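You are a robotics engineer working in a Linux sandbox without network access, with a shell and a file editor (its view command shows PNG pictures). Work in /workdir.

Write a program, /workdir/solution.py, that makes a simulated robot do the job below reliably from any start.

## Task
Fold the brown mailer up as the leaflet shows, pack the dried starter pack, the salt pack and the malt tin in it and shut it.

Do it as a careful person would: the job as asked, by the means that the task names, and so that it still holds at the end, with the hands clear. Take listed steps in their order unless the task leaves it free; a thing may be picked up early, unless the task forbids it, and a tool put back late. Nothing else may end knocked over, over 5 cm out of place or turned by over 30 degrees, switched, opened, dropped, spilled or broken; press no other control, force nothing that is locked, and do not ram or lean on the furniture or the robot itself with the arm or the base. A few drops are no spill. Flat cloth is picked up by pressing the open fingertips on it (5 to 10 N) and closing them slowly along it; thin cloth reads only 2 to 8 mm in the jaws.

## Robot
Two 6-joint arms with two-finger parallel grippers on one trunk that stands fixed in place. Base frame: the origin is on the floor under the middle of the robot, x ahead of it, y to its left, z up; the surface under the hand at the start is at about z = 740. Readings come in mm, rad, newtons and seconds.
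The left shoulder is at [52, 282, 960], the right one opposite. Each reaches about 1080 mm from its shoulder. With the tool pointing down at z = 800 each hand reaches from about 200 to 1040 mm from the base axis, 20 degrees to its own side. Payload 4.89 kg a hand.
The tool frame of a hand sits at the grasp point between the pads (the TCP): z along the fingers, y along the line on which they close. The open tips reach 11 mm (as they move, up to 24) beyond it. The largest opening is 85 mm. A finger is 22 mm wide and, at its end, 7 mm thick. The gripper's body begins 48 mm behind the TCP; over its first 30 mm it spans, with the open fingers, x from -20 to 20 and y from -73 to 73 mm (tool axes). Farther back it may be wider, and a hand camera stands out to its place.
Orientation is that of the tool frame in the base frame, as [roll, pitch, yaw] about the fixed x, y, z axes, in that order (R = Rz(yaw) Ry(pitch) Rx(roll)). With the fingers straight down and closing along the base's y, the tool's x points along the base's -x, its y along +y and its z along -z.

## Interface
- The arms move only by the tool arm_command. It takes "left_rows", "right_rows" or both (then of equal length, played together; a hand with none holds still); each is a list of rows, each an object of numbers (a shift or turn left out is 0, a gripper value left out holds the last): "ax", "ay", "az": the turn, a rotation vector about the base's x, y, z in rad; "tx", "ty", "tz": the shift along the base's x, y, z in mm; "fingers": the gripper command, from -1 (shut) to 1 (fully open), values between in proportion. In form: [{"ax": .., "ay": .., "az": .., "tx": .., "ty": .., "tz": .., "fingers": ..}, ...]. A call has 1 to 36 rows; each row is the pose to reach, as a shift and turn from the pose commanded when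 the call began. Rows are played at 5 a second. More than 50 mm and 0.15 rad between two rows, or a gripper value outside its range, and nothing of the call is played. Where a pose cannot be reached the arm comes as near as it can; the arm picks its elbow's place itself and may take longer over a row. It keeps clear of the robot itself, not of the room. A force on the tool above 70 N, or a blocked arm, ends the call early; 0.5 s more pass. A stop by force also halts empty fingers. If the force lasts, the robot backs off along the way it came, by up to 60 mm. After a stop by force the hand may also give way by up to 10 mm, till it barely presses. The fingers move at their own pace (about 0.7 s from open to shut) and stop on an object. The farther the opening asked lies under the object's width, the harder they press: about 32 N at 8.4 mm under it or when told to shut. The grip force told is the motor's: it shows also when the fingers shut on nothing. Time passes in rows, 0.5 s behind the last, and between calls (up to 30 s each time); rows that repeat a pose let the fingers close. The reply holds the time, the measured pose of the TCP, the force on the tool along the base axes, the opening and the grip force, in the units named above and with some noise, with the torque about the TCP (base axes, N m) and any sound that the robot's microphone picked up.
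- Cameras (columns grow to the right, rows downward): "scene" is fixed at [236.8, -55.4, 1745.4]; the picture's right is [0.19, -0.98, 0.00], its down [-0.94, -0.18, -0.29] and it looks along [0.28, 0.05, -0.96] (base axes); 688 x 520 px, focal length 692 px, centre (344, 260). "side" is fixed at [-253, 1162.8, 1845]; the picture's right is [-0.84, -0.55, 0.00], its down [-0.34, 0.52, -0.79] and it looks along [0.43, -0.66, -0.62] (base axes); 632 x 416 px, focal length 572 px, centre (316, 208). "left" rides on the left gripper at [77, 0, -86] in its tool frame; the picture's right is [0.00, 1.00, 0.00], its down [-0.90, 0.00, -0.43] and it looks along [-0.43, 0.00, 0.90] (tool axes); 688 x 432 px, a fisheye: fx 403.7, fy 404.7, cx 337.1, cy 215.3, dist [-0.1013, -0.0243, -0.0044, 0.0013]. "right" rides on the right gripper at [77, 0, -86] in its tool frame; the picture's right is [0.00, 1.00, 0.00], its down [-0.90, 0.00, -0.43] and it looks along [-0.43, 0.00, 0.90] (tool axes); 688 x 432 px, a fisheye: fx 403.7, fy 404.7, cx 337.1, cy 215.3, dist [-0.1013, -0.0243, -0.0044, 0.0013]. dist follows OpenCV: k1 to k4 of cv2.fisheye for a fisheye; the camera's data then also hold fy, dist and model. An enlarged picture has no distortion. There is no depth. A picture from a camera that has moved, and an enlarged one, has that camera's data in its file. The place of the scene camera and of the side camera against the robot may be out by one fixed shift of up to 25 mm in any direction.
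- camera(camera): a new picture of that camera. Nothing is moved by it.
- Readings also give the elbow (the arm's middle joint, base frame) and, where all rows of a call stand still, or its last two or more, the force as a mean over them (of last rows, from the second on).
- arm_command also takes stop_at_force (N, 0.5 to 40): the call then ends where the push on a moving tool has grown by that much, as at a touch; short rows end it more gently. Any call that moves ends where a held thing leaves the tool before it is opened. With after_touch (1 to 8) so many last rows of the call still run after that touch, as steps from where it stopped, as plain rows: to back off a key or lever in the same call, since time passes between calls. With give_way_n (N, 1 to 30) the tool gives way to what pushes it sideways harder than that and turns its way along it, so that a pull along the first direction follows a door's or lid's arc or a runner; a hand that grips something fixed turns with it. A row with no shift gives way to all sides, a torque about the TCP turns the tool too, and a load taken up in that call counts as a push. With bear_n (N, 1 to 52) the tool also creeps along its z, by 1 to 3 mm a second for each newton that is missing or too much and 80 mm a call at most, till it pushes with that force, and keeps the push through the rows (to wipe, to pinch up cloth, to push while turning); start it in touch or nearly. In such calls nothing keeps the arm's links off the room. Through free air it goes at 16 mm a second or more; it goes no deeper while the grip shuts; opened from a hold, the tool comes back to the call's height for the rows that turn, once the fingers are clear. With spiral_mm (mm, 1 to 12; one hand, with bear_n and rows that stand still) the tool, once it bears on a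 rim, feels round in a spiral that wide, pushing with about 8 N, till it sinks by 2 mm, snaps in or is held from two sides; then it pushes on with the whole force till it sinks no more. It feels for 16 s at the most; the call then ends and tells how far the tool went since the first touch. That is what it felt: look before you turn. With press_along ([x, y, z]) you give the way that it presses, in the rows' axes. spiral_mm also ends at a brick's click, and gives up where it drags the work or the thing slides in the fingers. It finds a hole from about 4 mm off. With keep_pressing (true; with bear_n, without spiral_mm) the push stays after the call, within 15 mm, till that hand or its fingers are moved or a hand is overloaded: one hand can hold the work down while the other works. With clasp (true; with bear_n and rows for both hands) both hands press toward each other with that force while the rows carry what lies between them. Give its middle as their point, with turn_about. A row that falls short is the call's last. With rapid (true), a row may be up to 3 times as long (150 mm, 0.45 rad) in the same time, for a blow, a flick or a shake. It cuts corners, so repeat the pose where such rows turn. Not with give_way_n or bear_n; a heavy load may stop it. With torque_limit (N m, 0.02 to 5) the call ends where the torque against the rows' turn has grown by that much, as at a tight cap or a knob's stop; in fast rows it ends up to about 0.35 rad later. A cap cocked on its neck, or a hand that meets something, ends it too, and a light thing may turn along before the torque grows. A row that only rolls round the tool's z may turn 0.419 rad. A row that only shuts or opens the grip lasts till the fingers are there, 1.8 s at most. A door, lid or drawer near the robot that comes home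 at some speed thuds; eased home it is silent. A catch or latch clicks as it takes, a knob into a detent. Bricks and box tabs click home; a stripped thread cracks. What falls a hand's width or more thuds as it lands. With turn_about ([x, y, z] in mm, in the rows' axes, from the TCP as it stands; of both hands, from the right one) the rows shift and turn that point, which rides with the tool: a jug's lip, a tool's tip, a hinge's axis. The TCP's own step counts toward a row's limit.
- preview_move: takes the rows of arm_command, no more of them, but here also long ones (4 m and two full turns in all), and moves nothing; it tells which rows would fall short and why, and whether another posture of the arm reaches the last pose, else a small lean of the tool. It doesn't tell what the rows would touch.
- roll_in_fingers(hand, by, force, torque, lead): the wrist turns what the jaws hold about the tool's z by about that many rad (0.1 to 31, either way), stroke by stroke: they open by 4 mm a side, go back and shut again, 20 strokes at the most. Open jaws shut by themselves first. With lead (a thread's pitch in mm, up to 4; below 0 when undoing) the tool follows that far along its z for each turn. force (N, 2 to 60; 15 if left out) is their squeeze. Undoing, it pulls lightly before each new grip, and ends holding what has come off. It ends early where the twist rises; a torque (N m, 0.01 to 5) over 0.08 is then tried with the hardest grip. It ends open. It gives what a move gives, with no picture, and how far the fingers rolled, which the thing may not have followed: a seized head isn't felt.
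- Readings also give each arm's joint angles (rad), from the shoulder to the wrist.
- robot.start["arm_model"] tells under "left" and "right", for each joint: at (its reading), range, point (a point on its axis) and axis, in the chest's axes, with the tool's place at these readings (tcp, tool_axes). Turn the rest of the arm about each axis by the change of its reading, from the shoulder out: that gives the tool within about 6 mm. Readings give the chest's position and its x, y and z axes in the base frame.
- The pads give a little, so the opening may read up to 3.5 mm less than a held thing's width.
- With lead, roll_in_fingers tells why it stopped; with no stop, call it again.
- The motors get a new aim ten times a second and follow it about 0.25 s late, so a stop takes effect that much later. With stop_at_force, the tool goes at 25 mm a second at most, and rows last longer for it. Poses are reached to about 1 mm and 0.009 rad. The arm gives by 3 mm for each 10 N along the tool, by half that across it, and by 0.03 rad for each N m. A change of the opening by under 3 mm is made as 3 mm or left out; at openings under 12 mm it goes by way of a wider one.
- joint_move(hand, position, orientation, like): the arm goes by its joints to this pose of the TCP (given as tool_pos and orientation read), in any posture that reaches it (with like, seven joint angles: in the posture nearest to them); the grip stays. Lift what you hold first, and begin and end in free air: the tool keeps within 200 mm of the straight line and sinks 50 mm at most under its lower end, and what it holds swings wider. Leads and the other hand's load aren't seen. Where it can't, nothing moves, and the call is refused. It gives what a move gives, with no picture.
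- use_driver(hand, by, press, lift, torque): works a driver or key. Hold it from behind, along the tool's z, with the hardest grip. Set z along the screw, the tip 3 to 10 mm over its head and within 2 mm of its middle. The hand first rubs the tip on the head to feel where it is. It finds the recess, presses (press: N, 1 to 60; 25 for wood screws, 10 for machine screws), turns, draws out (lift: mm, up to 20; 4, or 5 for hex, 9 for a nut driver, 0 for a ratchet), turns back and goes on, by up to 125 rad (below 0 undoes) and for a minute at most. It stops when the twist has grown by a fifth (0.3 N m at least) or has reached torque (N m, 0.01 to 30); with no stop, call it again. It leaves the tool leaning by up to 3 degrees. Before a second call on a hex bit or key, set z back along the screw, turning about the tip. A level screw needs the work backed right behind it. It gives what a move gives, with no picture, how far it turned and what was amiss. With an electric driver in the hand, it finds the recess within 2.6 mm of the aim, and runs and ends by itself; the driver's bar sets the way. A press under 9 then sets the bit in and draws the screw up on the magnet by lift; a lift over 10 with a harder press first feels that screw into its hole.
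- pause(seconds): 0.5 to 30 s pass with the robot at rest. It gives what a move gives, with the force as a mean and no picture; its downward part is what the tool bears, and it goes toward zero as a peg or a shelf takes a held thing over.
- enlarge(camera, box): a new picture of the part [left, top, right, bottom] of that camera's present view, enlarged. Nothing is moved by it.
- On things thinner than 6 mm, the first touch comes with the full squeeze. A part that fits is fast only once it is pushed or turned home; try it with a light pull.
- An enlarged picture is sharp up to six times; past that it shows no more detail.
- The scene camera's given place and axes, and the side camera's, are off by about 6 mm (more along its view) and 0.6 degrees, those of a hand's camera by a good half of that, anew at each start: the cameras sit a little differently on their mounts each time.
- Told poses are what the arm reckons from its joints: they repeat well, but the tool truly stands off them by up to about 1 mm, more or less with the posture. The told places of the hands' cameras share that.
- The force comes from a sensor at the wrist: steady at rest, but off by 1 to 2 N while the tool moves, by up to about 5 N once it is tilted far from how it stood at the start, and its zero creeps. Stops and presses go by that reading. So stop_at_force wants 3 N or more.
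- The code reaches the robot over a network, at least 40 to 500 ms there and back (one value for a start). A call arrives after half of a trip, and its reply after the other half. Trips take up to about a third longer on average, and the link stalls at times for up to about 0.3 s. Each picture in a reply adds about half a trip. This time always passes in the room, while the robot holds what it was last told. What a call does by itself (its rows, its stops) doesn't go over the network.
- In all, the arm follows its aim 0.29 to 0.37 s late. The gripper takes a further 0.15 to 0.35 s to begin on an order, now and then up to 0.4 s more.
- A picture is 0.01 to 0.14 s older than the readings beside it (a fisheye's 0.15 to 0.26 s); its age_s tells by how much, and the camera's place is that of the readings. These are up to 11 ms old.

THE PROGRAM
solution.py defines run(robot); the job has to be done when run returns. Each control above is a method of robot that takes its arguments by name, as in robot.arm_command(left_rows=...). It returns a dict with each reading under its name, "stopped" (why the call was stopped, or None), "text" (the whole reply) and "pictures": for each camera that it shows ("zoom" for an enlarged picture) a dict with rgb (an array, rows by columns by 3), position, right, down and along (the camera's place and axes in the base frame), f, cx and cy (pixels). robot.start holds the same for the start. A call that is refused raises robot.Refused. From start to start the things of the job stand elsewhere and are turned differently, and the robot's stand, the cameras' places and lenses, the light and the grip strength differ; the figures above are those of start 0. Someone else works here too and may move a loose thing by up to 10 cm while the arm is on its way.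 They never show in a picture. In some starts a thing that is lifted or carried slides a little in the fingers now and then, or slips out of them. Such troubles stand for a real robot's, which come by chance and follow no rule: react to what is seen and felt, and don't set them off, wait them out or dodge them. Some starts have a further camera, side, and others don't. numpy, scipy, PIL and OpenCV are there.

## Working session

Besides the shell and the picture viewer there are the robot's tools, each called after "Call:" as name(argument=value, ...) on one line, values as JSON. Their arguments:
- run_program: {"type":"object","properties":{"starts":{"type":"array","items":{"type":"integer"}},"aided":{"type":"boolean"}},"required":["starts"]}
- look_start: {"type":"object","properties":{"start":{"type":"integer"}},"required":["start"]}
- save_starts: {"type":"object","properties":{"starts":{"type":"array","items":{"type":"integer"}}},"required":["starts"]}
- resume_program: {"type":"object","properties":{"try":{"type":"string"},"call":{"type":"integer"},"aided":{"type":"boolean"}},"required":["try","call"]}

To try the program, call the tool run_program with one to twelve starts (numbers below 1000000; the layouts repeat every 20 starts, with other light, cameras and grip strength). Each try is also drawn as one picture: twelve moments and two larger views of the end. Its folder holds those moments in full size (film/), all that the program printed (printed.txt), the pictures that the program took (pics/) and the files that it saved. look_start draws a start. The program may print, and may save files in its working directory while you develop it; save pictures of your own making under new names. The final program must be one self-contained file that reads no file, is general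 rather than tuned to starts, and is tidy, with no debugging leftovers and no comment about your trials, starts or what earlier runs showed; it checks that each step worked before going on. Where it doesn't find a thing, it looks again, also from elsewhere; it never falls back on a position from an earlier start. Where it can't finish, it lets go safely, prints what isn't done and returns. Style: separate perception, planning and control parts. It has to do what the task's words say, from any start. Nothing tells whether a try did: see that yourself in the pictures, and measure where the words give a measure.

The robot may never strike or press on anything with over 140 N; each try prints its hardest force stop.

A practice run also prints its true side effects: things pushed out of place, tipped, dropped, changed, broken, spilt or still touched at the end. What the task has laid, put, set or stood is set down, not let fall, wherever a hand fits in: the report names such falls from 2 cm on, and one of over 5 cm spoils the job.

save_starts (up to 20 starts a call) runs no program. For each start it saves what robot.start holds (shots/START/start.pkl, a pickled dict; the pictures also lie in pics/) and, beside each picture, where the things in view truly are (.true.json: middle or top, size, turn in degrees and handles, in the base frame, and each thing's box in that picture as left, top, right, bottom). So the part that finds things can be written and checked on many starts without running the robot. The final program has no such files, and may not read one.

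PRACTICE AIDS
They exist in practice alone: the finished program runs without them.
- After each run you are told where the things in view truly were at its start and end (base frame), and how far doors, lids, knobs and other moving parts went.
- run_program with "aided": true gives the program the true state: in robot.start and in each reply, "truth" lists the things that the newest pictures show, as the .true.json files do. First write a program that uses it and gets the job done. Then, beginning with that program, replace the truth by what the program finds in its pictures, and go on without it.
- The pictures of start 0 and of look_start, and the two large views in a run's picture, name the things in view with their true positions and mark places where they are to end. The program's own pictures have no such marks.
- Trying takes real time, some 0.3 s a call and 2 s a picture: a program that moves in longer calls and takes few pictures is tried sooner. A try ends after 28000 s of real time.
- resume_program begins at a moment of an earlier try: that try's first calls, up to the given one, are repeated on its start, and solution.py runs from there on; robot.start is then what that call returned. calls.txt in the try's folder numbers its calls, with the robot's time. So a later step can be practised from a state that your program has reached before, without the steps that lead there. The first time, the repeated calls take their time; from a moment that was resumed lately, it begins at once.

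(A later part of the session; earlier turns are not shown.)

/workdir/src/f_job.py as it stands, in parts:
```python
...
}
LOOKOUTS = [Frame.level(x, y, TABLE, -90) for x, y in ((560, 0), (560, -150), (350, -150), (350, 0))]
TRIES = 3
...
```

```bash
cd /workdir && sed -i 's/((560, 0), (560, -150), (350, -150), (350, 0))/((560, 0), (560, -150), (320, -150), (320, 0))/' src/f_job.py && ./mk src/x_dev.py && cp solution.py runs/sol_045.py && cat src/e_skills.py
```

```text
def panel_point(hinge, out, angle, radius):
    """A point on the outer face of a panel that has swung up by `angle`."""
    return (hinge + UP * CARD / 2 + radius * (out * cos(angle) + UP * sin(angle))
            + CARD / 2 * (out * sin(angle) - UP * cos(angle)))


def finger_at(point, toward, axes, opening, behind=0.0):
    """The tool pose with the tip of the finger on the side `toward` at `point`, `behind` its pad's face."""
    across = unit(axes[:, 1] * (axes[:, 1] @ toward))
    return tip_at(point - across * (opening / 2 + behind), axes, opening)


class Folder:
    """The motions that fold and fill the mailer. Their poses are in the mailer's frame, `box`."""

    def __init__(self, hands):
        self.hands, self.box = hands, None
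        self.doing = dict.fromkeys(SIDE, "waiting")
        self.way_out = {}
        self.last_moved = None
        self.taken_from = None

    # --- coming and going ---

    def _placed(self, hand, path):
        if self.doing[hand] not in ("pinching", "pressing"):
            self.doing[hand] = "moving"
        self.last_moved = hand
        return [(self.box * p[0], p[1]) if isinstance(p, tuple) else self.box * p for p in path]

    def move(self, hand, path, step=48.0):
        self.hands.move(hand, self._placed(hand, path), step)

    def travel(self, hand, path, step=48.0):
        self.hands.travel(hand, self._placed(hand, path), step)

    def here(self, hand):
        return self.box.inverse() * self.hands.aim[hand]

    def swing(self, hand, pose, opening=None):
        self.hands.swing(hand, self._placed(hand, [pose])[0], opening)

    def aside(self, hand):
        """Takes a hand out of the scene camera's view and of the other arm's way."""
        if self.doing[hand] != "aside":
            self.hands.swing(hand, ASIDE[hand])
            self.doing[hand] = "aside"

    def park(self, hand, before=()):
        """Takes a hand to its side of the mailer, where its camera looks at that."""
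        if before:
            self.travel(hand, before)
        if self.doing[hand] != "parked":
            self.hands.swing(hand, park_pose(hand, self.box))
            self.doing[hand] = "parked"

    def release(self, hand, opening=32):
        """Lets go of the mailer and draws the hand clear of it."""
        eased = self.box.inverse() * self.hands.pose(hand)
        if self.doing[hand] == "pinching":
            self.move(hand, [(eased, opening)] * 4)
        elif self.doing[hand] == "pressing" and self.hands.opening(hand) > 20:
            self.move(hand, [(eased, 85)] * 3)
        way = self.way_out.pop(hand, [-eased.axes[:, 2] * far for far in (8, 90)])
        self.doing[hand] = "moving"
        self.travel(hand, [eased.moved(shift) for shift in way])

    def let_go(self, hand):
        if self.doing[hand] not in ("waiting", "aside", "parked"):
            self.release(hand)
        self.park(hand)

    def clear(self):
        """Puts down what is held and takes both hands away, wherever they were stopped."""
        if self.taken_from is not None:
            self.put_back()
        for hand in sorted(SIDE, key=lambda each: (self.doing[each] != "moving", each != self.last_moved)):
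            if self.doing[hand] not in ("waiting", "aside", "parked") and self.hands.pose(hand).origin[2] < TABLE + 250:
                with suppress(Trouble):
                    self.release(hand, 60)
                here = self.hands.aim[hand]
                self.hands.travel(hand, [here.moved(UP * max(0, TABLE + 240 - here.origin[2]))], within=120)
            self.aside(hand)

    # --- holding ---

    def hold_down(self, hand, point, axes, opening=0, force=28):
        touch = tip_against(point, -UP, axes, opening)
        self.swing(hand, touch.moved(UP * 70).drawn_back(30), opening)
        self.travel(hand, [touch.moved(UP * 10)], step=30)
        self.doing[hand] = "pressing"
        self.hands.press(hand, self.box * touch, force)

    def hold_side(self, hand):
        s = SIDE[hand]
        self.hold_down(hand, vec(s * 178, 0, CARD), stance(s * U, s * 22), 70, 24)

    def pinch(self, hand):
        """Shuts the fingers on a panel. Where they stall on it askew, they shut again while the hand rises."""
        self.doing[hand] = "pinching"
        here = self.here(hand)
        self.hands.grip(hand, 0)
        for _ in range(2):
            if self.hands.opening(hand) > 4:
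                self.move(hand, [(here, 13)] * 3 + [(here.moved(UP * z), 0) for z in (-2, 0, 2, 4, 4, 4)])
        if not 1.2 < self.hands.opening(hand) < 4.6:
            raise Trouble(f"the {hand} hand did not get hold of the card")

    def take_front(self, hand, pinch, angle):
        """Pinches the front wall, which leans out at `angle`. The hand rises with its edge, or it would jam against the table."""
        out, rise = -V * 18 * cos(angle), UP * WALL * (1 - sin(angle))
        low = pinch.moved(out - rise)
        self.swing(hand, pinch.moved(out).drawn_back(100), 50 + 40 * cos(angle))
        self.travel(hand, [low], step=30)
        self.doing[hand] = "pinching"
        closing = [(low.moved(rise * part), 24 * (1 - part)) for part in np.arange(5) / 4]
        self.move(hand, closing[:1] * 3 + closing + [pinch])
        self.pinch(hand)

    def hold_front(self, hand, angle=86):
        if self.doing[hand] != "pinching":
            s = SIDE[hand]
            self.take_front(hand, wall_pinch(s * 45, s * U, s * 17, 88), angle)
            self.hands.press(hand, self.hands.aim[hand], 5)

    def hold_under_flap(self, hand):
        """Pinches the front wall from the front, as the folded flap and wing bar the way from above."""
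        if self.doing[hand] == "pinching":
            return
        s = SIDE[hand]
        pinch, way = wall_pinch(s * 24, s * U, 0, 88), [UP * 36, vec(0, -55, 40), vec(s * 50, -80, 110)]
        self.swing(hand, pinch.moved(way[-1]), 30)
        self.travel(hand, [pinch.moved(shift) for shift in way[1::-1]] + [pinch], step=30)
        self.way_out[hand] = way
        self.pinch(hand)
        self.hands.press(hand, self.hands.aim[hand], 5)

    def hold_back(self, hand, slack):
        """Pinches the top of the lid and stands the back wall, which leans at `slack`, upright by it.

        The lid is tipped back a little, or the rolling side wall would catch on its wing."""
        s = SIDE[hand]

        def pose(wall, lid):
            crease = vec(s * 45, HALF_DEPTH, CARD / 2) + WALL * vec(0, cos(wall), sin(wall))
            return Frame(crease, turn(U, wall + lid - 90)) * tip_at(vec(0, 0, 93), stance(s * U, s * 10), CARD)

        above = pose(slack, 1).drawn_back(100)
        self.swing(hand, above.moved(vec(s * 60, -110, 0)), 80)
        self.travel(hand, [above, pose(slack, 1)], step=35)
        self.pinch(hand)
        sunk = self.hands.press(hand, self.hands.aim[hand], 5).origin - (self.box * pose(slack, 1)).origin
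        self.move(hand, [pose(a, np.interp(a, (slack - 1, 90.5), (1, -2))).moved(UP * sunk[2]) for a in sweep(slack, 90.5, 4)])

    def back_stop(self):
        """Sets the left fingertips behind the box, so that it can't slide away from the other hand."""
        stop = tip_against(vec(0, HALF_DEPTH + CARD / 2, 26), -V, stance(-V, 0, 66))
        self.park("left")
        self.swing("left", stop.drawn_back(150).moved(UP * 30), 0)
        self.travel("left", [stop.drawn_back(50), stop.moved(V * 6)], step=30)
        self.doing["left"] = "pressing"
        self.way_out["left"] = [V * 8, V * 8 - stop.axes[:, 2] * 150 + UP * 30]
        self.move("left", [stop.moved(-V)])

    def carry(self, hand, route):
        """Slides the mailer, which this hand pinches, through the frames of a route."""
        if route:
            pinch = self.here(hand)
            self.hands.move(hand, [frame * pinch.moved(UP * 2) for frame in [self.box, *route]] + [route[-1] * pinch], step=25)
            if self.hands.opening(hand) < 1.2:
                raise Trouble("the mailer slipped out of the fingers")
            self.box = route[-1]

    # --- front and back wall ---

    def drag(self, distance):
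        """Draws the flat blank away from the robot under the right fingertips, which slip a little."""
        way = U @ self.box.axes
        self.hold_down("right", BLANK_MIDDLE + way * 40 + UP * CARD, self.box.axes.T @ stance(-V), 0, 32)
        self.move("right", [self.here("right").moved(way * distance * 1.15)], step=12)

    def peer_at_edge(self, hand, u):
        self.swing(hand, tip_at(PRISING_SPOT + (u, 0, 110), PRISING), 0)
        self.hands.wait(0.5)
        self.doing[hand] = "peering"

    def prise_front_wall(self, hand, u, squeeze):
        """Presses the fingertips against the flat wall's edge, carries it up by friction, then pushes it on."""
        hinge = vec(u, -HALF_DEPTH, 0)
        pose = lambda a, r: tip_against(panel_point(hinge, -V, a, r), V, PRISING)
        beside = pose(0, WALL + 7)
        self.travel(hand, [beside.moved(UP * 10)], step=30)
        free = self.hands.force(hand) @ self.box.axes[:, 1]
        down = self.box.inverse() * self.hands.skim(hand, self.box * beside)
        advance = 9.0
        while True:
            self.move(hand, [down.moved(V * advance)] * 2, step=4)
            missing = squeeze + self.hands.force(hand) @ self.box.axes[:, 1] - free
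            if missing < 2:
                break
            advance += min(missing / 3.0, 4.0)
            if advance > 28:
                raise Trouble("the front wall's edge was not felt")
        interference = squeeze / 3.5
        hinge = hinge + V * (advance - 7 - interference)
        path = [pose(a, WALL - interference) for a in np.r_[sweep(3, 24, 3), sweep(29, 44, 5)]]
        self.move(hand, path + [pose(42, WALL), pose(36, WALL + 6), pose(12, WALL + 8)])
        low = lambda a: pose(a, WALL).moved(-UP * np.interp(a, (4, 24, 90), (0, 18, 13)))
        self.move(hand, [low(a) for a in sweep(8, 88, 8)] + [pose(a, 48) for a in sweep(96, 115, 8)])
        back = [pose(a, 48) for a in sweep(115, 90, 13)] + [low(a) for a in (76, 60, 44)]
        self.travel(hand, back + [low(44).moved(vec(0, -15, 90))])

    def slide(self, hand, side, route, angle):
        """Takes the blank by its half-raised front wall and slides it along a route."""
        self.take_front(hand, slide_pinch(side), angle)
        recoil = Frame(V * 11, np.eye(3))  # let go, the wall springs back and pushes the blank off the fingers
        self.carry(hand, route[:-1] + [route[-1] * recoil.inverse()])
        self.release(hand, 72)
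        self.box = route[-1]

    def fold_front_wall(self, angle, top):
        """Bends the front wall far over, as it springs back a good part of the way."""
        pose = lambda a: wall_pinch(45, U, 17, a)
        self.hold_front("right", angle)
        sunk = UP * (self.here("right").origin[2] - pose(88).origin[2])
        self.move("right", [pose(a).moved(sunk) for a in sweep(88, top, 6)])
        self.hands.wait(20)
        self.move("right", [pose(a).moved(sunk) for a in sweep(top, 88, 8)])

    def scoop(self, hand, point, axes, pivot, heel, pitch):
        """Slides the shut fingers under a flat panel while the other hand tips the mailer up by its front wall."""
        holder, under = OTHER[hand], tip_at(point, axes)
        outside = under.moved(-unit(axes[:, 2] * vec(1, 1, 0)) * 60)
        level, about = self.here(holder), vec(SIDE[holder] * pivot, -HALF_DEPTH, 0)
        spin = turn(V, SIDE[holder] * heel) @ turn(U, pitch)
        self.move(holder, [Frame(about + spin @ (level.origin - about), spin @ level.axes)], step=15)
        try:
            self.swing(hand, outside.moved(UP * 60), 0)
            self.travel(hand, [outside, under], step=40)
        finally:
            self.move(holder, [level], step=15)

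    def fold_back_wall(self, top):
        """Swings back wall, lid and flap up together, and far over."""
        hinge = vec(-54, HALF_DEPTH, 0)
        axes = lambda a: turn(UP, -np.interp(a, (75, 140), (12, 55))) @ stance(U, -60)
        pose = lambda a: tip_against(panel_point(hinge, V, a, 184), -V * sin(a) + UP * cos(a), axes(a))
        self.hold_front("right")
        self.scoop("left", vec(-54, 238, 13), axes(0), 200, 15, 16)
        self.release("right", 44)
        self.hold_down("right", vec(8, 2, CARD), stance(0.4 * U - V, 22, -16))
        self.move("left", [pose(a) for a in np.r_[sweep(12, 96, 7), sweep(84, 36, 12)]])
        self.release("right")
        self.hold_side("right")
        self.move("left", [pose(a) for a in sweep(44, top, 8)])
        self.hands.wait(20)
        back = [pose(a) for a in sweep(top, 60, 13)]
        self.park("left", back + [back[-1].moved(vec(-150, 0, 20))])
        self.let_go("right")

    # --- ears and wings ---

    def _fold_in(self, hand, hinge, end, radius, lean, lean_back, top, slack):
        """Swings an ear or wing round its upright crease; `end` is 1 at the back and -1 at the front.

        The hand leans no more than it must, since that brings the wrist down toward the things on the table."""
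        s, foot, spin = SIDE[hand], vec(0, end * HALF_DEPTH, CARD / 2), turn(U, -end * slack)
        wall = Frame(foot - spin @ foot, spin)

        def pose(a):
            along, push = vec(s * cos(a), -end * sin(a), 0), vec(-s * sin(a), -end * cos(a), 0)
            axes = turn(UP, s * end * np.interp(a, (0, 50, 120), (8, 0, -lean_back))) @ stance(-V, s * lean)
            return wall * tip_against(hinge + radius * along - push * CARD / 2, push, axes)

        self.travel(hand, [(pose(-28).drawn_back(80).moved(UP * 15), 0), pose(-28).drawn_back(35), pose(-28)])
        self.move(hand, [pose(a) for a in sweep(-15, top, 14)])
        self.hands.wait(3)
        self.park(hand, [pose(a) for a in sweep(top, 55, 22)] + [pose(55).drawn_back(18)])

    def fold_ear(self, hand, end):
        hinge = vec(SIDE[hand] * EAR_HINGE, end * HALF_DEPTH, 22)
        lean, lean_back, slack = (58, 24, 8) if end > 0 else (46, 12, 2)
        self._fold_in(hand, hinge, end, 37, lean, lean_back, 160, slack)

    def fold_wing(self, hand, top):
        self._fold_in(hand, vec(SIDE[hand] * WING_HINGE, HALF_DEPTH + 2, 104), 1, 39, 55, 18, top, 0)

    # --- side walls ---

    def raise_side(self, hand):
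        s = SIDE[hand]
        hinge, out = vec(s * HALF_LENGTH, -26, 0), s * U
        axes = lambda a: turn(UP, np.interp(a, (20, 70), (28 if hand == "right" else 0, 0))) @ stance(-out, s * 47)
        pose = lambda a: tip_against(panel_point(hinge, out, a, 104), -out * sin(a) + UP * cos(a), axes(a))
        self.scoop(hand, hinge + out * 104 + UP * 13, axes(0), 120, 12, 4)
        self.move(hand, [pose(a) for a in sweep(18, 98, 10)] + [pose(98)] * 3)
        self.park(hand, [pose(a) for a in sweep(98, 50, 16)] + [pose(50).moved(out * 80)])

    def roll(self, hand, raised, bent):
        """Stands the outer wall up and rolls the inner one over the ears, from the angles at which they rest."""
        s, gap = SIDE[hand], 52.0

        def pose(outer, top):
            """The inner fingertip on the inner wall; it keeps its place there, as sliding would curl the finger."""
            way = lambda a: vec(s * cos(a), 0, sin(a))
            touch = (vec(s * HALF_LENGTH, -4, CARD / 2) + WALL * way(outer) + 7 * way(outer + min(top, 90))
                     + 37 * way(outer + top) + CARD / 2 * way(outer + top - 90))
            axes = stance(-V, s * np.interp(outer + top, (90, 180, 244), (32, 22, 0)), -10)
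            return finger_at(touch, -s * U, axes, gap, np.interp(outer + top, (130, 190), (PAD_THICKNESS, 0)))

        start = pose(raised - 11, bent)
        self.travel(hand, [(start.moved(vec(s * 55, 0, 40)), gap), start.moved(vec(s * 40, 0, 0))])
        path = [pose(a, bent) for a in sweep(raised, 90, 8)] + [pose(90, a) for a in sweep(bent + 10, 154, 8)]
        free = self.hands.force(hand)
        self.move(hand, path, step=9)
        if np.linalg.norm(self.hands.force(hand) - free) > 14:
            raise Trouble(f"the {hand} inner wall jammed")
        self.doing[hand] = "pinching"

    def seat(self, hand):
        """Squeezes the doubled wall and works it down until its tab clicks into the slot.

        The tab rides up on the base on its way there, and too hard a squeeze takes it past the slot."""
        pinch = lambda z, width=10: tip_at(vec(SIDE[hand] * (95 - width / 2), -4, z), stance(-V, 0, -10), width)
        clicks = self.hands.clicks
        for count, squeeze in enumerate((5, 3, 5, 2, 6, 4, 0)):
            if count == 2:  # the ear of a slack front wall props the side wall up
                self.let_go(OTHER[hand])
                self.hold_front(OTHER[hand], 84)
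            self.move(hand, [(pinch(14), 14)] * 5 if count else [(pinch(28, 22), 22)] * 5)
            self.move(hand, [pinch(28)] + [(pinch(min(z, 31)), squeeze) for z in range(28, 36)])
            if self.hands.opening(hand) > 11:
                self.move(hand, [(pinch(min(z, 35)), 0) for z in range(31, 39)])
            self.move(hand, [pinch(14)] * 2, step=3)
            if self.hands.clicks > clicks:
                self.move(hand, [((self.box.inverse() * self.hands.pose(hand)).moved(-UP), 0)] * 6)
                return
        raise Trouble(f"the {hand} tab did not click into its slot")

    def level_top(self, hand):
        """Presses the top of a locked side wall flat, which drives the tab fully home."""
        self.hold_down(hand, vec(SIDE[hand] * 88, -8, WALL + CARD), stance(-V, 0, -10), 0, 20)

    # --- packing, with the right hand ---

    def hover(self, pose):
        self.swing("right", self.box.inverse() * pose, 85)
        self.hands.wait(0.5)

    def holds(self, width):
        return abs(self.hands.opening("right") - width) < 3.6

    def pick(self, grasp, width):
        """Takes a thing across its width; `grasp` is the tool's pose in the base frame."""
        self.hands.swing("right", grasp.moved(UP * 40), width + 22)
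        if self.hands.play({"right": [grasp]}, stop_at_force=12):
            raise Trouble("something was in the fingers' way")
        self.hands.grip("right", width - 6)
        if not self.holds(width):
            self.hands.grip("right", width + 22)
            raise Trouble("the thing was not where the fingers closed")
        self.taken_from = grasp
        self.hands.travel("right", [grasp.moved(UP * 45)], step=30)

    def put_back(self):
        grasp, self.taken_from = self.taken_from, None
        here = self.hands.aim["right"]
        self.hands.travel("right", [here.moved(UP * max(0, TABLE + 110 - here.origin[2]))])
        self.hands.swing("right", grasp.moved(UP * 60))
        self.hands.play({"right": [grasp]}, stop_at_force=6)
        self.hands.grip("right", self.hands.opening("right") + 20)

    def put(self, down, width):
        """Carries the held thing over the right wall and sets it down with the tool at `down`."""
        beside = Frame(vec(215, -15, down.origin[2] + 42), down.axes)
        self.swing("right", beside)
        for path in ([beside.moved(vec(-45, 0, 40)), down.moved(vec(0, -5, 80))], [down.moved(UP * 26)], []):
            if not self.holds(width):
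                self.taken_from = None
                raise Trouble("the thing slipped out of the fingers")
            if path:
                self.travel("right", path, step=35)
        self.hands.play({"right": [self.box * down] * 2}, stop_at_force=6)
        self.hands.grip("right", width + 5)
        self.taken_from = None
        self.move("right", [down.moved(UP * 26)], step=15)

    def shove(self, first, last, axes):
        """Pushes a thing's face along the floor of the box with the shut fingers."""
        way = unit(last - first)
        pose = lambda p: tip_against(p + UP * 15, way, axes)
        self.move("right", [(self.here("right"), 0)] * 4 + [pose(first - way * 8).moved(UP * 22), pose(first - way * 8)], step=15)
        self.move("right", [pose(last)] * 2, step=6)
        self.move("right", [pose(last - way * 6), pose(last - way * 6).moved(UP * 24)], step=15)

    def leave_box(self):
        up = self.here("right").moved(vec(0, -8, 60))
        self.park("right", [up, up.moved(vec(150, -30, 20))])

    # --- the lid ---

    def fold_flap(self):
        """Creases the flap only so far that it still springs against the front wall and holds the lid."""
        crease, gap = vec(-62, HALF_DEPTH + 2, CARD / 2 + WALL + LID), 9.0
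        pose = lambda a: tip_at(crease + turn(U, a) @ vec(0, 0, 33), turn(U, a) @ np.column_stack([UP, -V, U]), gap)
        self.travel("left", [(Frame(vec(-230, 0, 190), stance(-V, -60)), 40), pose(0).drawn_back(110), pose(0)])
        self.hands.grip("left", gap)
        self.move("left", [pose(a) for a in np.r_[sweep(0, 112, 8), sweep(112, 48, 8)]])
        self.hands.grip("left", 34)
        self.park("left", [pose(48).drawn_back(110)])

    def tuck_in(self):
        """Brings the lid down with the flap bent so far that it passes behind the front wall."""
        hinge, gap = vec(10, HALF_DEPTH, CARD / 2 + WALL), 44.0

        def pose(lid, flap):
            """The front finger's tip on the flap while the rear finger's lies on the lid."""
            lid_axes, flap_axes = turn(U, lid), turn(U, lid + flap)
            crease = hinge + lid_axes @ vec(0, 0, LID)
            on_flap = crease + flap_axes @ vec(0, CARD / 2, 32)
            inward, down = lid_axes @ V, lid_axes @ -UP
            depth = CARD / 2 - (on_flap - crease) @ inward
            on_lid = on_flap + inward * depth + down * np.sqrt(gap ** 2 - depth ** 2)
            across = unit(on_lid - on_flap)
            return tip_at((on_lid + on_flap) / 2, np.column_stack([U, -across, np.cross(U, -across)]), gap)

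        above = lambda v, z: finger_at(hinge + vec(0, v, z), -V, stance(U), gap)
        self.swing("right", above(-177, 195), gap)
        self.travel("right", [above(-15, 175)])
        free = self.hands.force("right")[2]
        self.move("right", [above(-15, 140), above(-18, 125), above(-30, 113), above(-45, 95), pose(32, 108), pose(40, 114)], step=12)
        for bend in (117, 125, 133):
            self.move("right", [pose(46, bend), pose(51, bend)], step=8)
            self.move("right", [pose(a, bend - 0.3 * (a - 56)) for a in sweep(54, 66, 2)] + [pose(66, bend - 3)] * 2)
            if self.hands.force("right")[2] - free < 7:
                break
        else:
            raise Trouble("the flap did not go in")
        self.move("right", [on_lid(66.5, *each) for each in zip(np.linspace(-21, -6, 9), np.linspace(48, 80, 9))])

    def press_lid(self, first):
        """Presses the lid shut from the angle `first` with one finger, and holds it so for a while."""
        self.move("right", [on_lid(first)] * 2 + [on_lid(a) for a in sweep(first + 3, 94, 3)])
        self.hands.wait(10)
        self.park("right", [(on_lid(94)[0].moved(UP * z), 85) for z in (3, 8, 80)])


def on_lid(angle, lean=-6, opening=80):
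    """The tool pose, with its opening, in which the rear fingertip lies on the lid."""
    point = vec(10, HALF_DEPTH, CARD / 2 + WALL) + turn(U, angle) @ vec(0, CARD / 2, 58)
    return finger_at(point, V, stance(U, 0, lean), opening), opening
```

Call:
run_program(starts=[90,106,102,112,100,101,104,107,109,113,117,118], aided=true)

```text
start 90: the program ran to its end; ended at 869 s after 420 calls; force stops 0; side effects: none; picture: runs/045_start90/film.png
truly, at the start (base frame, mm): brown mailer middle [363.0, 209.0, 741.0], turned -85.0 degrees; dried starter pack middle [502.0, -206.0, 748.0], turned 98.0 degrees; brown mailer inside top [367.0, 210.0, 743.0], turned -85.0 degrees; salt pack middle [321.0, -210.0, 748.0], turned 114.0 degrees; malt tin middle [298.0, -125.0, 748.0], turned 75.0 degrees; lid disc middle [490.0, -360.0, 750.0], turned -90.0 degrees; brown mailer left lid wing middle [515.0, 328.0, 741.0], turned to 0.0 degrees (shut 90.0, open 0.0); brown mailer tuck flap middle [601.0, 231.0, 741.0], turned to -0.0 degrees (shut 90.0, open 0.0); brown mailer lid middle [525.0, 224.0, 741.0], turned to -0.0 degrees (shut 90.0, open 0.0); leaflet middle [704.0, -490.0, 873.0], turned -90.0 degrees; brown mailer left back ear middle [433.0, 329.0, 741.0], turned to 0.0 degrees (shut 90.0, open 0.0); brown mailer back wall middle [445.0, 217.0, 741.0], turned to -0.0 degrees (shut 90.0, open 0.0); brown mailer right lid wing middle [535.0, 120.0, 741.0], turned to 0.0 degrees (shut 90.0, open 0.0); jar seal middle [395.0, -350.0, 745.0], turned -90.0 degrees; leaflet middle [724.0, 26.0, 873.0], turned -97.0 degrees; brown mailer right back ear middle [454.0, 105.0, 741.0], turned to 0.0 degrees (shut 90.0, open 0.0)
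truly, at the end (base frame, mm): brown mailer middle [433.0, 221.0, 741.0], turned 1.0 degrees; dried starter pack middle [380.0, 219.0, 751.0], turned -91.0 degrees; brown mailer inside top [433.0, 225.0, 743.0], turned 1.0 degrees; salt pack middle [438.0, 224.0, 751.0], turned -91.0 degrees; malt tin middle [487.0, 246.0, 751.0], turned 171.0 degrees; airlock block middle [490.0, -620.0, 750.0], turned -90.0 degrees; raisin jar middle [425.0, -490.0, 799.0], turned -90.0 degrees; airlock bell middle [305.0, -540.0, 755.0], turned -90.0 degrees; bored bung middle [305.0, -445.0, 749.0], turned -90.0 degrees; leaflet middle [704.0, -490.0, 873.0], turned -90.0 degrees; yellow t-shirt middle [442.0, 688.0, 765.0], its own corners (two of the hem, then the upper outer ends) [[460.0, 681.0, 741.0], [426.0, 740.0, 741.0], [404.0, 775.0, 745.0], [508.0, 616.0, 741.0]], the middle of its top edge [441.0, 806.0, 741.0], 24% lying open; lid disc middle [490.0, -360.0, 750.0], turned -90.0 degrees; jar seal middle [395.0, -350.0, 745.0], turned -90.0 degrees; stoneware weight middle [305.0, -360.0, 752.0], turned -90.0 degrees
truly, parts that move: brown mailer left lid wing turns from 90 (shut) to 0 (open) degrees: 0 at the start, -1.3 to 157.7 on the way, 90.1 at the end; brown mailer tuck flap turns from 90 (shut) to 0 (open) degrees: -0 at the start, -0.4 to 110.5 on the way, 88.8 at the end; brown mailer lid turns from 90 (shut) to 0 (open) degrees: -0 at the start, -2.4 to 90.8 on the way, 90.8 at the end; brown mailer left back ear turns from 90 (shut) to 0 (open) degrees: 0 at the start, -1.1 to 151.2 on the way, 89.5 at the end; brown mailer back wall turns from 90 (shut) to 0 (open) degrees: -0 at the start, -0 to 91.2 on the way, 91 at the end; brown mailer right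 lid wing turns from 90 (shut) to 0 (open) degrees: 0 at the start, 0 to 158.4 on the way, 90.7 at the end; brown mailer right back ear turns from 90 (shut) to 0 (open) degrees: 0 at the start, -3.3 to 149.9 on the way, 89.5 at the end; brown mailer right inner wall turns from 90 (shut) to 0 (open) degrees: -0 at the start, -0 to 109.6 on the way, 85.9 at the end
packing the three things: something was in the fingers' way
The mailer is folded, packed and shut.

start 106: the program ran to its end; ended at 799 s after 396 calls; force stops 0; side effects: none; picture: runs/045_start106/film.png
truly, at the start (base frame, mm): brown mailer middle [461.0, 383.0, 741.0], turned -62.0 degrees; dried starter pack middle [340.0, 76.0, 748.0], turned 114.0 degrees; brown mailer inside top [465.0, 385.0, 743.0], turned -62.0 degrees; salt pack middle [504.0, -16.0, 748.0], turned 157.0 degrees; malt tin middle [607.0, -55.0, 748.0], turned -163.0 degrees; brown mailer left lid wing middle [555.0, 552.0, 741.0], turned to 0.0 degrees (shut 90.0, open 0.0); brown mailer left back ear middle [479.0, 520.0, 741.0], turned to 0.0 degrees (shut 90.0, open 0.0); brown mailer lid middle [604.0, 460.0, 741.0], turned to -0.0 degrees (shut 90.0, open 0.0); brown mailer back wall middle [533.0, 422.0, 741.0], turned to -0.0 degrees (shut 90.0, open 0.0); brown mailer left outer wall middle [402.0, 492.0, 741.0], turned to -0.0 degrees (shut 90.0, open 0.0); brown mailer left wall top middle [386.0, 522.0, 741.0], turned to -0.0 degrees (shut 90.0, open 0.0); brown mailer tuck flap middle [672.0, 496.0, 741.0], turned to -0.0 degrees (shut 90.0, open 0.0); brown mailer left inner wall middle [371.0, 551.0, 741.0], turned to -0.0 degrees (shut 90.0, open 0.0); brown mailer right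 inner wall middle [551.0, 215.0, 741.0], turned to -0.0 degrees (shut 90.0, open 0.0); lid disc middle [590.0, -210.0, 750.0], turned -90.0 degrees; jar seal middle [495.0, -200.0, 745.0], turned -90.0 degrees
truly, at the end (base frame, mm): brown mailer middle [455.0, 220.0, 741.0], turned 1.0 degrees; dried starter pack middle [403.0, 218.0, 751.0], turned -90.0 degrees; brown mailer inside top [455.0, 224.0, 743.0], turned 1.0 degrees; salt pack middle [461.0, 225.0, 751.0], turned -89.0 degrees; malt tin middle [510.0, 245.0, 751.0], turned -71.0 degrees; mill deck middle [540.0, -893.0, 758.0], turned -90.0 degrees; airlock block middle [590.0, -470.0, 750.0], turned -90.0 degrees; airlock bell middle [405.0, -390.0, 755.0], turned -90.0 degrees; raisin jar middle [525.0, -340.0, 799.0], turned -90.0 degrees; notched side panel middle [664.0, -902.0, 783.0], turned -90.0 degrees; yellow t-shirt middle [542.0, 839.0, 766.0], its own corners (two of the hem, then the upper outer ends) [[560.0, 831.0, 741.0], [526.0, 890.0, 741.0], [504.0, 926.0, 745.0], [608.0, 766.0, 741.0]], the middle of its top edge [542.0, 954.0, 741.0], 24% lying open; plain back panel middle [700.0, -902.0, 783.0], turned -90.0 degrees
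truly, parts that move: brown mailer left lid wing turns from 90 (shut) to 0 (open) degrees: 0 at the start, -1.4 to 156.3 on the way, 89.3 at the end; brown mailer left back ear turns from 90 (shut) to 0 (open) degrees: 0 at the start, -1.1 to 150.1 on the way, 89.5 at the end; brown mailer lid turns from 90 (shut) to 0 (open) degrees: -0 at the start, -2.4 to 90.9 on the way, 90.9 at the end; brown mailer back wall turns from 90 (shut) to 0 (open) degrees: -0 at the start, -0 to 91.3 on the way, 91 at the end; brown mailer left outer wall turns from 90 (shut) to 0 (open) degrees: -0 at the start, -0 to 90.4 on the way, 89.6 at the end; brown mailer left wall top turns from 90 (shut) to 0 (open) degrees: -0 at the start, -0 to 99.2 on the way, 93.8 at the end; brown mailer tuck flap turns from 90 (shut) to 0 (open) degrees: -0 at the start, -0.2 to 108 on the way, 88.7 at the end; brown mailer left inner wall turns from 90 (shut) to 0 (open) degrees: -0 at the start, -0 to 109.8 on the way, 85.5 at the end
The mailer is folded, packed and shut.

start 102: the program ran to its end; ended at 855 s after 414 calls; force stops 0; side effects: none; picture: runs/045_start102/film.png
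truly, at the start (base frame, mm): brown mailer middle [294.0, 229.0, 741.0], turned -82.0 degrees; dried starter pack middle [270.0, -150.0, 748.0], turned 84.0 degrees; brown mailer inside top [298.0, 230.0, 743.0], turned -82.0 degrees; salt pack middle [517.0, 30.0, 748.0], turned -13.0 degrees; malt tin middle [402.0, -20.0, 748.0], turned 114.0 degrees; brown mailer left lid wing middle [440.0, 356.0, 741.0], turned to 0.0 degrees (shut 90.0, open 0.0); brown mailer tuck flap middle [531.0, 264.0, 741.0], turned to -0.0 degrees (shut 90.0, open 0.0); brown mailer lid middle [455.0, 253.0, 741.0], turned to -0.0 degrees (shut 90.0, open 0.0); brown mailer left back ear middle [358.0, 352.0, 741.0], turned to 0.0 degrees (shut 90.0, open 0.0); brown mailer back wall middle [376.0, 241.0, 741.0], turned to -0.0 degrees (shut 90.0, open 0.0); brown mailer left outer wall middle [276.0, 352.0, 741.0], turned to -0.0 degrees (shut 90.0, open 0.0); brown mailer left wall top middle [271.0, 385.0, 741.0], turned to -0.0 degrees (shut 90.0, open 0.0); brown mailer right lid wing middle [470.0, 150.0, 741.0], turned to 0.0 degrees (shut 90.0, open 0.0); brown mailer left inner wall middle [267.0, 418.0, 741.0], turned to -0.0 degrees (shut 90.0, open 0.0); leaflet middle [766.0, 174.0, 873.0], turned -91.0 degrees; lid disc middle [490.0, -260.0, 750.0], turned -90.0 degrees
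truly, at the end (base frame, mm): brown mailer middle [418.0, 218.0, 741.0], turned 0.0 degrees; dried starter pack middle [364.0, 216.0, 751.0], turned 89.0 degrees; brown mailer inside top [418.0, 222.0, 743.0], turned 0.0 degrees; salt pack middle [422.0, 223.0, 751.0], turned 90.0 degrees; malt tin middle [473.0, 242.0, 751.0], turned -155.0 degrees; airlock block middle [490.0, -520.0, 750.0], turned -90.0 degrees; raisin jar middle [425.0, -390.0, 799.0], turned -90.0 degrees; yellow t-shirt middle [442.0, 789.0, 766.0], its own corners (two of the hem, then the upper outer ends) [[460.0, 781.0, 741.0], [426.0, 840.0, 741.0], [404.0, 876.0, 745.0], [508.0, 716.0, 741.0]], the middle of its top edge [442.0, 904.0, 741.0], 24% lying open; airlock bell middle [305.0, -440.0, 755.0], turned -90.0 degrees; mill deck middle [440.0, -943.0, 758.0], turned -90.0 degrees; deck rest middle [440.0, -943.0, 746.0], turned -90.0 degrees; notched side panel middle [564.0, -952.0, 783.0], turned -90.0 degrees; plain back panel middle [600.0, -952.0, 783.0], turned -90.0 degrees; leaflet middle [704.0, -390.0, 873.0], turned -90.0 degrees; notched side panel middle [636.0, -952.0, 783.0], turned -90.0 degrees; bored bung middle [305.0, -345.0, 749.0], turned -90.0 degrees
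truly, parts that move: brown mailer left lid wing turns from 90 (shut) to 0 (open) degrees: 0 at the start, -1.3 to 159.9 on the way, 91.3 at the end; brown mailer tuck flap turns from 90 (shut) to 0 (open) degrees: -0 at the start, -0 to 109.7 on the way, 89.1 at the end; brown mailer lid turns from 90 (shut) to 0 (open) degrees: -0 at the start, -2.8 to 90.5 on the way, 90.5 at the end; brown mailer left back ear turns from 90 (shut) to 0 (open) degrees: 0 at the start, -1.2 to 149.6 on the way, 89.5 at the end; brown mailer back wall turns from 90 (shut) to 0 (open) degrees: -0 at the start, -0.2 to 91.3 on the way, 90.9 at the end; brown mailer left outer wall turns from 90 (shut) to 0 (open) degrees: -0 at the start, -0 to 90.4 on the way, 89.6 at the end; brown mailer left wall top turns from 90 (shut) to 0 (open) degrees: -0 at the start, -0 to 99.2 on the way, 94.4 at the end; brown mailer right lid wing turns from 90 (shut) to 0 (open) degrees: 0 at the start, 0 to 161.1 on the way, 92.3 at the end
The mailer is folded, packed and shut.

start 112: the program ran to its end; ended at 861 s after 419 calls; force stops 0; side effects: none; picture: runs/045_start112/film.png
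truly, at the start (base frame, mm): brown mailer middle [439.0, 241.0, 741.0], turned -108.0 degrees; dried starter pack middle [321.0, -150.0, 748.0], turned -120.0 degrees; brown mailer inside top [443.0, 240.0, 743.0], turned -108.0 degrees; salt pack middle [378.0, -28.0, 748.0], turned -34.0 degrees; malt tin middle [488.0, -95.0, 748.0], turned 145.0 degrees; brown mailer left inner wall middle [497.0, 423.0, 741.0], turned to -0.0 degrees (shut 90.0, open 0.0); brown mailer left wall top middle [487.0, 392.0, 741.0], turned to -0.0 degrees (shut 90.0, open 0.0); brown mailer left back ear middle [550.0, 324.0, 741.0], turned to 0.0 degrees (shut 90.0, open 0.0); brown mailer left outer wall middle [477.0, 359.0, 741.0], turned to -0.0 degrees (shut 90.0, open 0.0); brown mailer left lid wing middle [625.0, 291.0, 741.0], turned to 0.0 degrees (shut 90.0, open 0.0); lid disc middle [540.0, -260.0, 750.0], turned -90.0 degrees; brown mailer left front ear middle [397.0, 373.0, 741.0], turned to -0.0 degrees (shut 90.0, open 0.0); jar seal middle [445.0, -250.0, 745.0], turned -90.0 degrees; brown mailer back wall middle [517.0, 216.0, 741.0], turned to -0.0 degrees (shut 90.0, open 0.0); brown mailer lid middle [594.0, 192.0, 741.0], turned to -0.0 degrees (shut 90.0, open 0.0); raisin jar middle [475.0, -390.0, 799.0], turned -90.0 degrees
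truly, at the end (base frame, mm): brown mailer middle [456.0, 221.0, 741.0], turned 1.0 degrees; dried starter pack middle [404.0, 220.0, 751.0], turned -92.0 degrees; brown mailer inside top [456.0, 225.0, 743.0], turned 1.0 degrees; salt pack middle [461.0, 225.0, 751.0], turned 92.0 degrees; malt tin middle [512.0, 245.0, 751.0], turned -119.0 degrees; airlock block middle [540.0, -520.0, 750.0], turned -90.0 degrees; airlock bell middle [355.0, -440.0, 755.0], turned -90.0 degrees; raisin jar middle [475.0, -390.0, 799.0], turned -90.0 degrees; mill deck middle [490.0, -943.0, 758.0], turned -90.0 degrees; yellow t-shirt middle [492.0, 789.0, 766.0], its own corners (two of the hem, then the upper outer ends) [[510.0, 781.0, 741.0], [476.0, 840.0, 741.0], [454.0, 876.0, 745.0], [558.0, 716.0, 741.0]], the middle of its top edge [492.0, 904.0, 741.0], 24% lying open; deck rest middle [490.0, -943.0, 746.0], turned -90.0 degrees; notched side panel middle [614.0, -952.0, 783.0], turned -90.0 degrees; bored bung middle [355.0, -345.0, 749.0], turned -90.0 degrees; plain back panel middle [650.0, -952.0, 783.0], turned -90.0 degrees
truly, parts that move: brown mailer left inner wall turns from 90 (shut) to 0 (open) degrees: -0 at the start, -0 to 109.1 on the way, 85.7 at the end; brown mailer left wall top turns from 90 (shut) to 0 (open) degrees: -0 at the start, -0 to 99.3 on the way, 93.6 at the end; brown mailer left back ear turns from 90 (shut) to 0 (open) degrees: 0 at the start, -1.1 to 150.3 on the way, 89.5 at the end; brown mailer left outer wall turns from 90 (shut) to 0 (open) degrees: -0 at the start, -0 to 90.4 on the way, 89.6 at the end; brown mailer left lid wing turns from 90 (shut) to 0 (open) degrees: 0 at the start, -1.3 to 160 on the way, 91.7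 at the end; brown mailer left front ear turns from 90 (shut) to 0 (open) degrees: -0 at the start, -16.3 to 158.1 on the way, 89.4 at the end; brown mailer back wall turns from 90 (shut) to 0 (open) degrees: -0 at the start, -0 to 91.3 on the way, 91.1 at the end; brown mailer lid turns from 90 (shut) to 0 (open) degrees: -0 at the start, -2.7 to 91.5 on the way, 91.5 at the end
The mailer is folded, packed and shut.

start 100: the program ran to its end; ended at 613 s after 276 calls; force stops 0; side effects: none; picture: runs/045_start100/film.png
truly, at the start (base frame, mm): brown mailer middle [428.0, 206.0, 741.0], turned -155.0 degrees; dried starter pack middle [306.0, -229.0, 748.0], turned 21.0 degrees; brown mailer inside top [430.0, 202.0, 743.0], turned -155.0 degrees; salt pack middle [437.0, -138.0, 748.0], turned -87.0 degrees; malt tin middle [525.0, -181.0, 748.0], turned 129.0 degrees; leaflet middle [704.0, -440.0, 873.0], turned -90.0 degrees; brown mailer left front ear middle [497.0, 326.0, 741.0], turned to -0.0 degrees (shut 90.0, open 0.0); brown mailer left wall top middle [572.0, 271.0, 741.0], turned to -0.0 degrees (shut 90.0, open 0.0); brown mailer left outer wall middle [541.0, 257.0, 741.0], turned to -0.0 degrees (shut 90.0, open 0.0); brown mailer left inner wall middle [602.0, 285.0, 741.0], turned to -0.0 degrees (shut 90.0, open 0.0); lid disc middle [490.0, -310.0, 750.0], turned -90.0 degrees; brown mailer left back ear middle [564.0, 179.0, 741.0], turned to 0.0 degrees (shut 90.0, open 0.0); brown mailer front wall middle [394.0, 280.0, 741.0], turned to 0.0 degrees (shut 90.0, open 0.0); leaflet middle [753.0, 144.0, 873.0], turned -88.0 degrees; brown mailer back wall middle [462.0, 131.0, 741.0], turned to -0.0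 degrees (shut 90.0, open 0.0); raisin jar middle [425.0, -440.0, 799.0], turned -90.0 degrees
truly, at the end (base frame, mm): brown mailer middle [442.0, 277.0, 741.0], turned -90.0 degrees; dried starter pack middle [306.0, -229.0, 748.0], turned 21.0 degrees; brown mailer inside top [446.0, 277.0, 743.0], turned -90.0 degrees; salt pack middle [437.0, -138.0, 748.0], turned -87.0 degrees; malt tin middle [465.0, 225.0, 751.0], turned 132.0 degrees; airlock block middle [490.0, -570.0, 750.0], turned -90.0 degrees; raisin jar middle [425.0, -440.0, 799.0], turned -90.0 degrees; airlock bell middle [305.0, -490.0, 755.0], turned -90.0 degrees; yellow t-shirt middle [442.0, 739.0, 766.0], its own corners (two of the hem, then the upper outer ends) [[460.0, 731.0, 741.0], [426.0, 790.0, 741.0], [404.0, 826.0, 745.0], [508.0, 666.0, 741.0]], the middle of its top edge [442.0, 854.0, 741.0], 24% lying open; leaflet middle [704.0, -440.0, 873.0], turned -90.0 degrees; bored bung middle [305.0, -395.0, 749.0], turned -90.0 degrees; mill deck middle [440.0, -993.0, 758.0], turned -90.0 degrees; deck rest middle [440.0, -993.0, 746.0], turned -90.0 degrees; notched side panel middle [564.0, -1002.0, 783.0], turned -90.0 degrees
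truly, parts that move: brown mailer left front ear turns from 90 (shut) to 0 (open) degrees: -0 at the start, -14.2 to 155.5 on the way, 89.4 at the end; brown mailer left wall top turns from 90 (shut) to 0 (open) degrees: -0 at the start, -0 to 99.2 on the way, 94.8 at the end; brown mailer left outer wall turns from 90 (shut) to 0 (open) degrees: -0 at the start, -0 to 90.4 on the way, 89.6 at the end; brown mailer left inner wall turns from 90 (shut) to 0 (open) degrees: -0 at the start, -0 to 109.4 on the way, 84.5 at the end; brown mailer left back ear turns from 90 (shut) to 0 (open) degrees: 0 at the start, -1.1 to 149.1 on the way, 89.4 at the end; brown mailer front wall turns from 90 (shut) to 0 (open) degrees: 0 at the start, 0 to 143.2 on the way, 89.4 at the end; brown mailer back wall turns from 90 (shut) to 0 (open) degrees: -0 at the start, -0.1 to 89.4 on the way, 89.4 at the end; brown mailer tuck flap turns from 90 (shut) to 0 (open) degrees: -0 at the start, -0.4 to 1.5 on the way, -0.2 at the end
packing the three things: the dried starter pack is out of reach
packing the three things: the dried starter pack is out of reach
packing the three things: the dried starter pack is out of reach
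Stopped: the dried starter pack is out of reach. Not done: packing the three things; folding the lid's flap and wings; shutting the lid.

start 101: the program ran to its end; ended at 982 s after 413 calls; force stops 0; side effects: none; picture: runs/045_start101/film.png
truly, at the start (base frame, mm): brown mailer middle [558.0, 77.0, 741.0], turned 34.0 degrees; dried starter pack middle [604.0, -110.0, 748.0], turned 169.0 degrees; brown mailer inside top [556.0, 80.0, 743.0], turned 34.0 degrees; salt pack middle [504.0, -219.0, 748.0], turned -39.0 degrees; malt tin middle [591.0, -244.0, 748.0], turned 177.0 degrees; brown mailer back wall middle [512.0, 144.0, 741.0], turned to -0.0 degrees (shut 90.0, open 0.0); brown mailer lid middle [466.0, 211.0, 741.0], turned to -0.0 degrees (shut 90.0, open 0.0); brown mailer right back ear middle [605.0, 207.0, 741.0], turned to 0.0 degrees (shut 90.0, open 0.0); brown mailer right lid wing middle [552.0, 270.0, 741.0], turned to 0.0 degrees (shut 90.0, open 0.0); lid disc middle [590.0, -410.0, 750.0], turned -90.0 degrees; brown mailer right outer wall middle [660.0, 147.0, 741.0], turned to -0.0 degrees (shut 90.0, open 0.0); brown mailer tuck flap middle [423.0, 274.0, 741.0], turned to -0.0 degrees (shut 90.0, open 0.0); brown mailer left back ear middle [420.0, 80.0, 741.0], turned to 0.0 degrees (shut 90.0, open 0.0); brown mailer left lid wing middle [380.0, 152.0, 741.0], turned to 0.0 degrees (shut 90.0, open 0.0); brown mailer right wall top middle [688.0, 166.0, 741.0], turned to -0.0 degrees (shut 90.0, open 0.0); brown mailer right inner wall middle [716.0, 184.0, 741.0], turned to -0.0 degrees (shut 90.0, open 0.0)
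truly, at the end (base frame, mm): brown mailer middle [425.0, 220.0, 741.0], turned 0.0 degrees; dried starter pack middle [371.0, 216.0, 751.0], turned -91.0 degrees; brown mailer inside top [425.0, 224.0, 743.0], turned 0.0 degrees; salt pack middle [429.0, 224.0, 751.0], turned 90.0 degrees; malt tin middle [476.0, 242.0, 751.0], turned -95.0 degrees; airlock bell middle [405.0, -590.0, 755.0], turned -90.0 degrees; raisin jar middle [525.0, -540.0, 799.0], turned -90.0 degrees; airlock block middle [590.0, -670.0, 750.0], turned -90.0 degrees; bored bung middle [405.0, -495.0, 749.0], turned -90.0 degrees; stoneware weight middle [405.0, -410.0, 752.0], turned -90.0 degrees; jar seal middle [495.0, -400.0, 745.0], turned -90.0 degrees; lid disc middle [590.0, -410.0, 750.0], turned -90.0 degrees; leaflet middle [804.0, -540.0, 873.0], turned -90.0 degrees
truly, parts that move: brown mailer back wall turns from 90 (shut) to 0 (open) degrees: -0 at the start, -0 to 91.3 on the way, 91 at the end; brown mailer lid turns from 90 (shut) to 0 (open) degrees: -0 at the start, -2.5 to 90.2 on the way, 90.2 at the end; brown mailer right back ear turns from 90 (shut) to 0 (open) degrees: 0 at the start, -3.4 to 148.5 on the way, 89.5 at the end; brown mailer right lid wing turns from 90 (shut) to 0 (open) degrees: 0 at the start, 0 to 157.6 on the way, 90.9 at the end; brown mailer right outer wall turns from 90 (shut) to 0 (open) degrees: -0 at the start, -0.1 to 90.4 on the way, 89.6 at the end; brown mailer tuck flap turns from 90 (shut) to 0 (open) degrees: -0 at the start, -0.2 to 111.5 on the way, 89.4 at the end; brown mailer left back ear turns from 90 (shut) to 0 (open) degrees: 0 at the start, -1.1 to 149.5 on the way, 89.5 at the end; brown mailer left lid wing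 turns from 90 (shut) to 0 (open) degrees: 0 at the start, -1.4 to 156.1 on the way, 89.9 at the end
The mailer is folded, packed and shut.

start 104: the program ran to its end; ended at 826 s after 404 calls; force stops 0; side effects: none; picture: runs/045_start104/film.png
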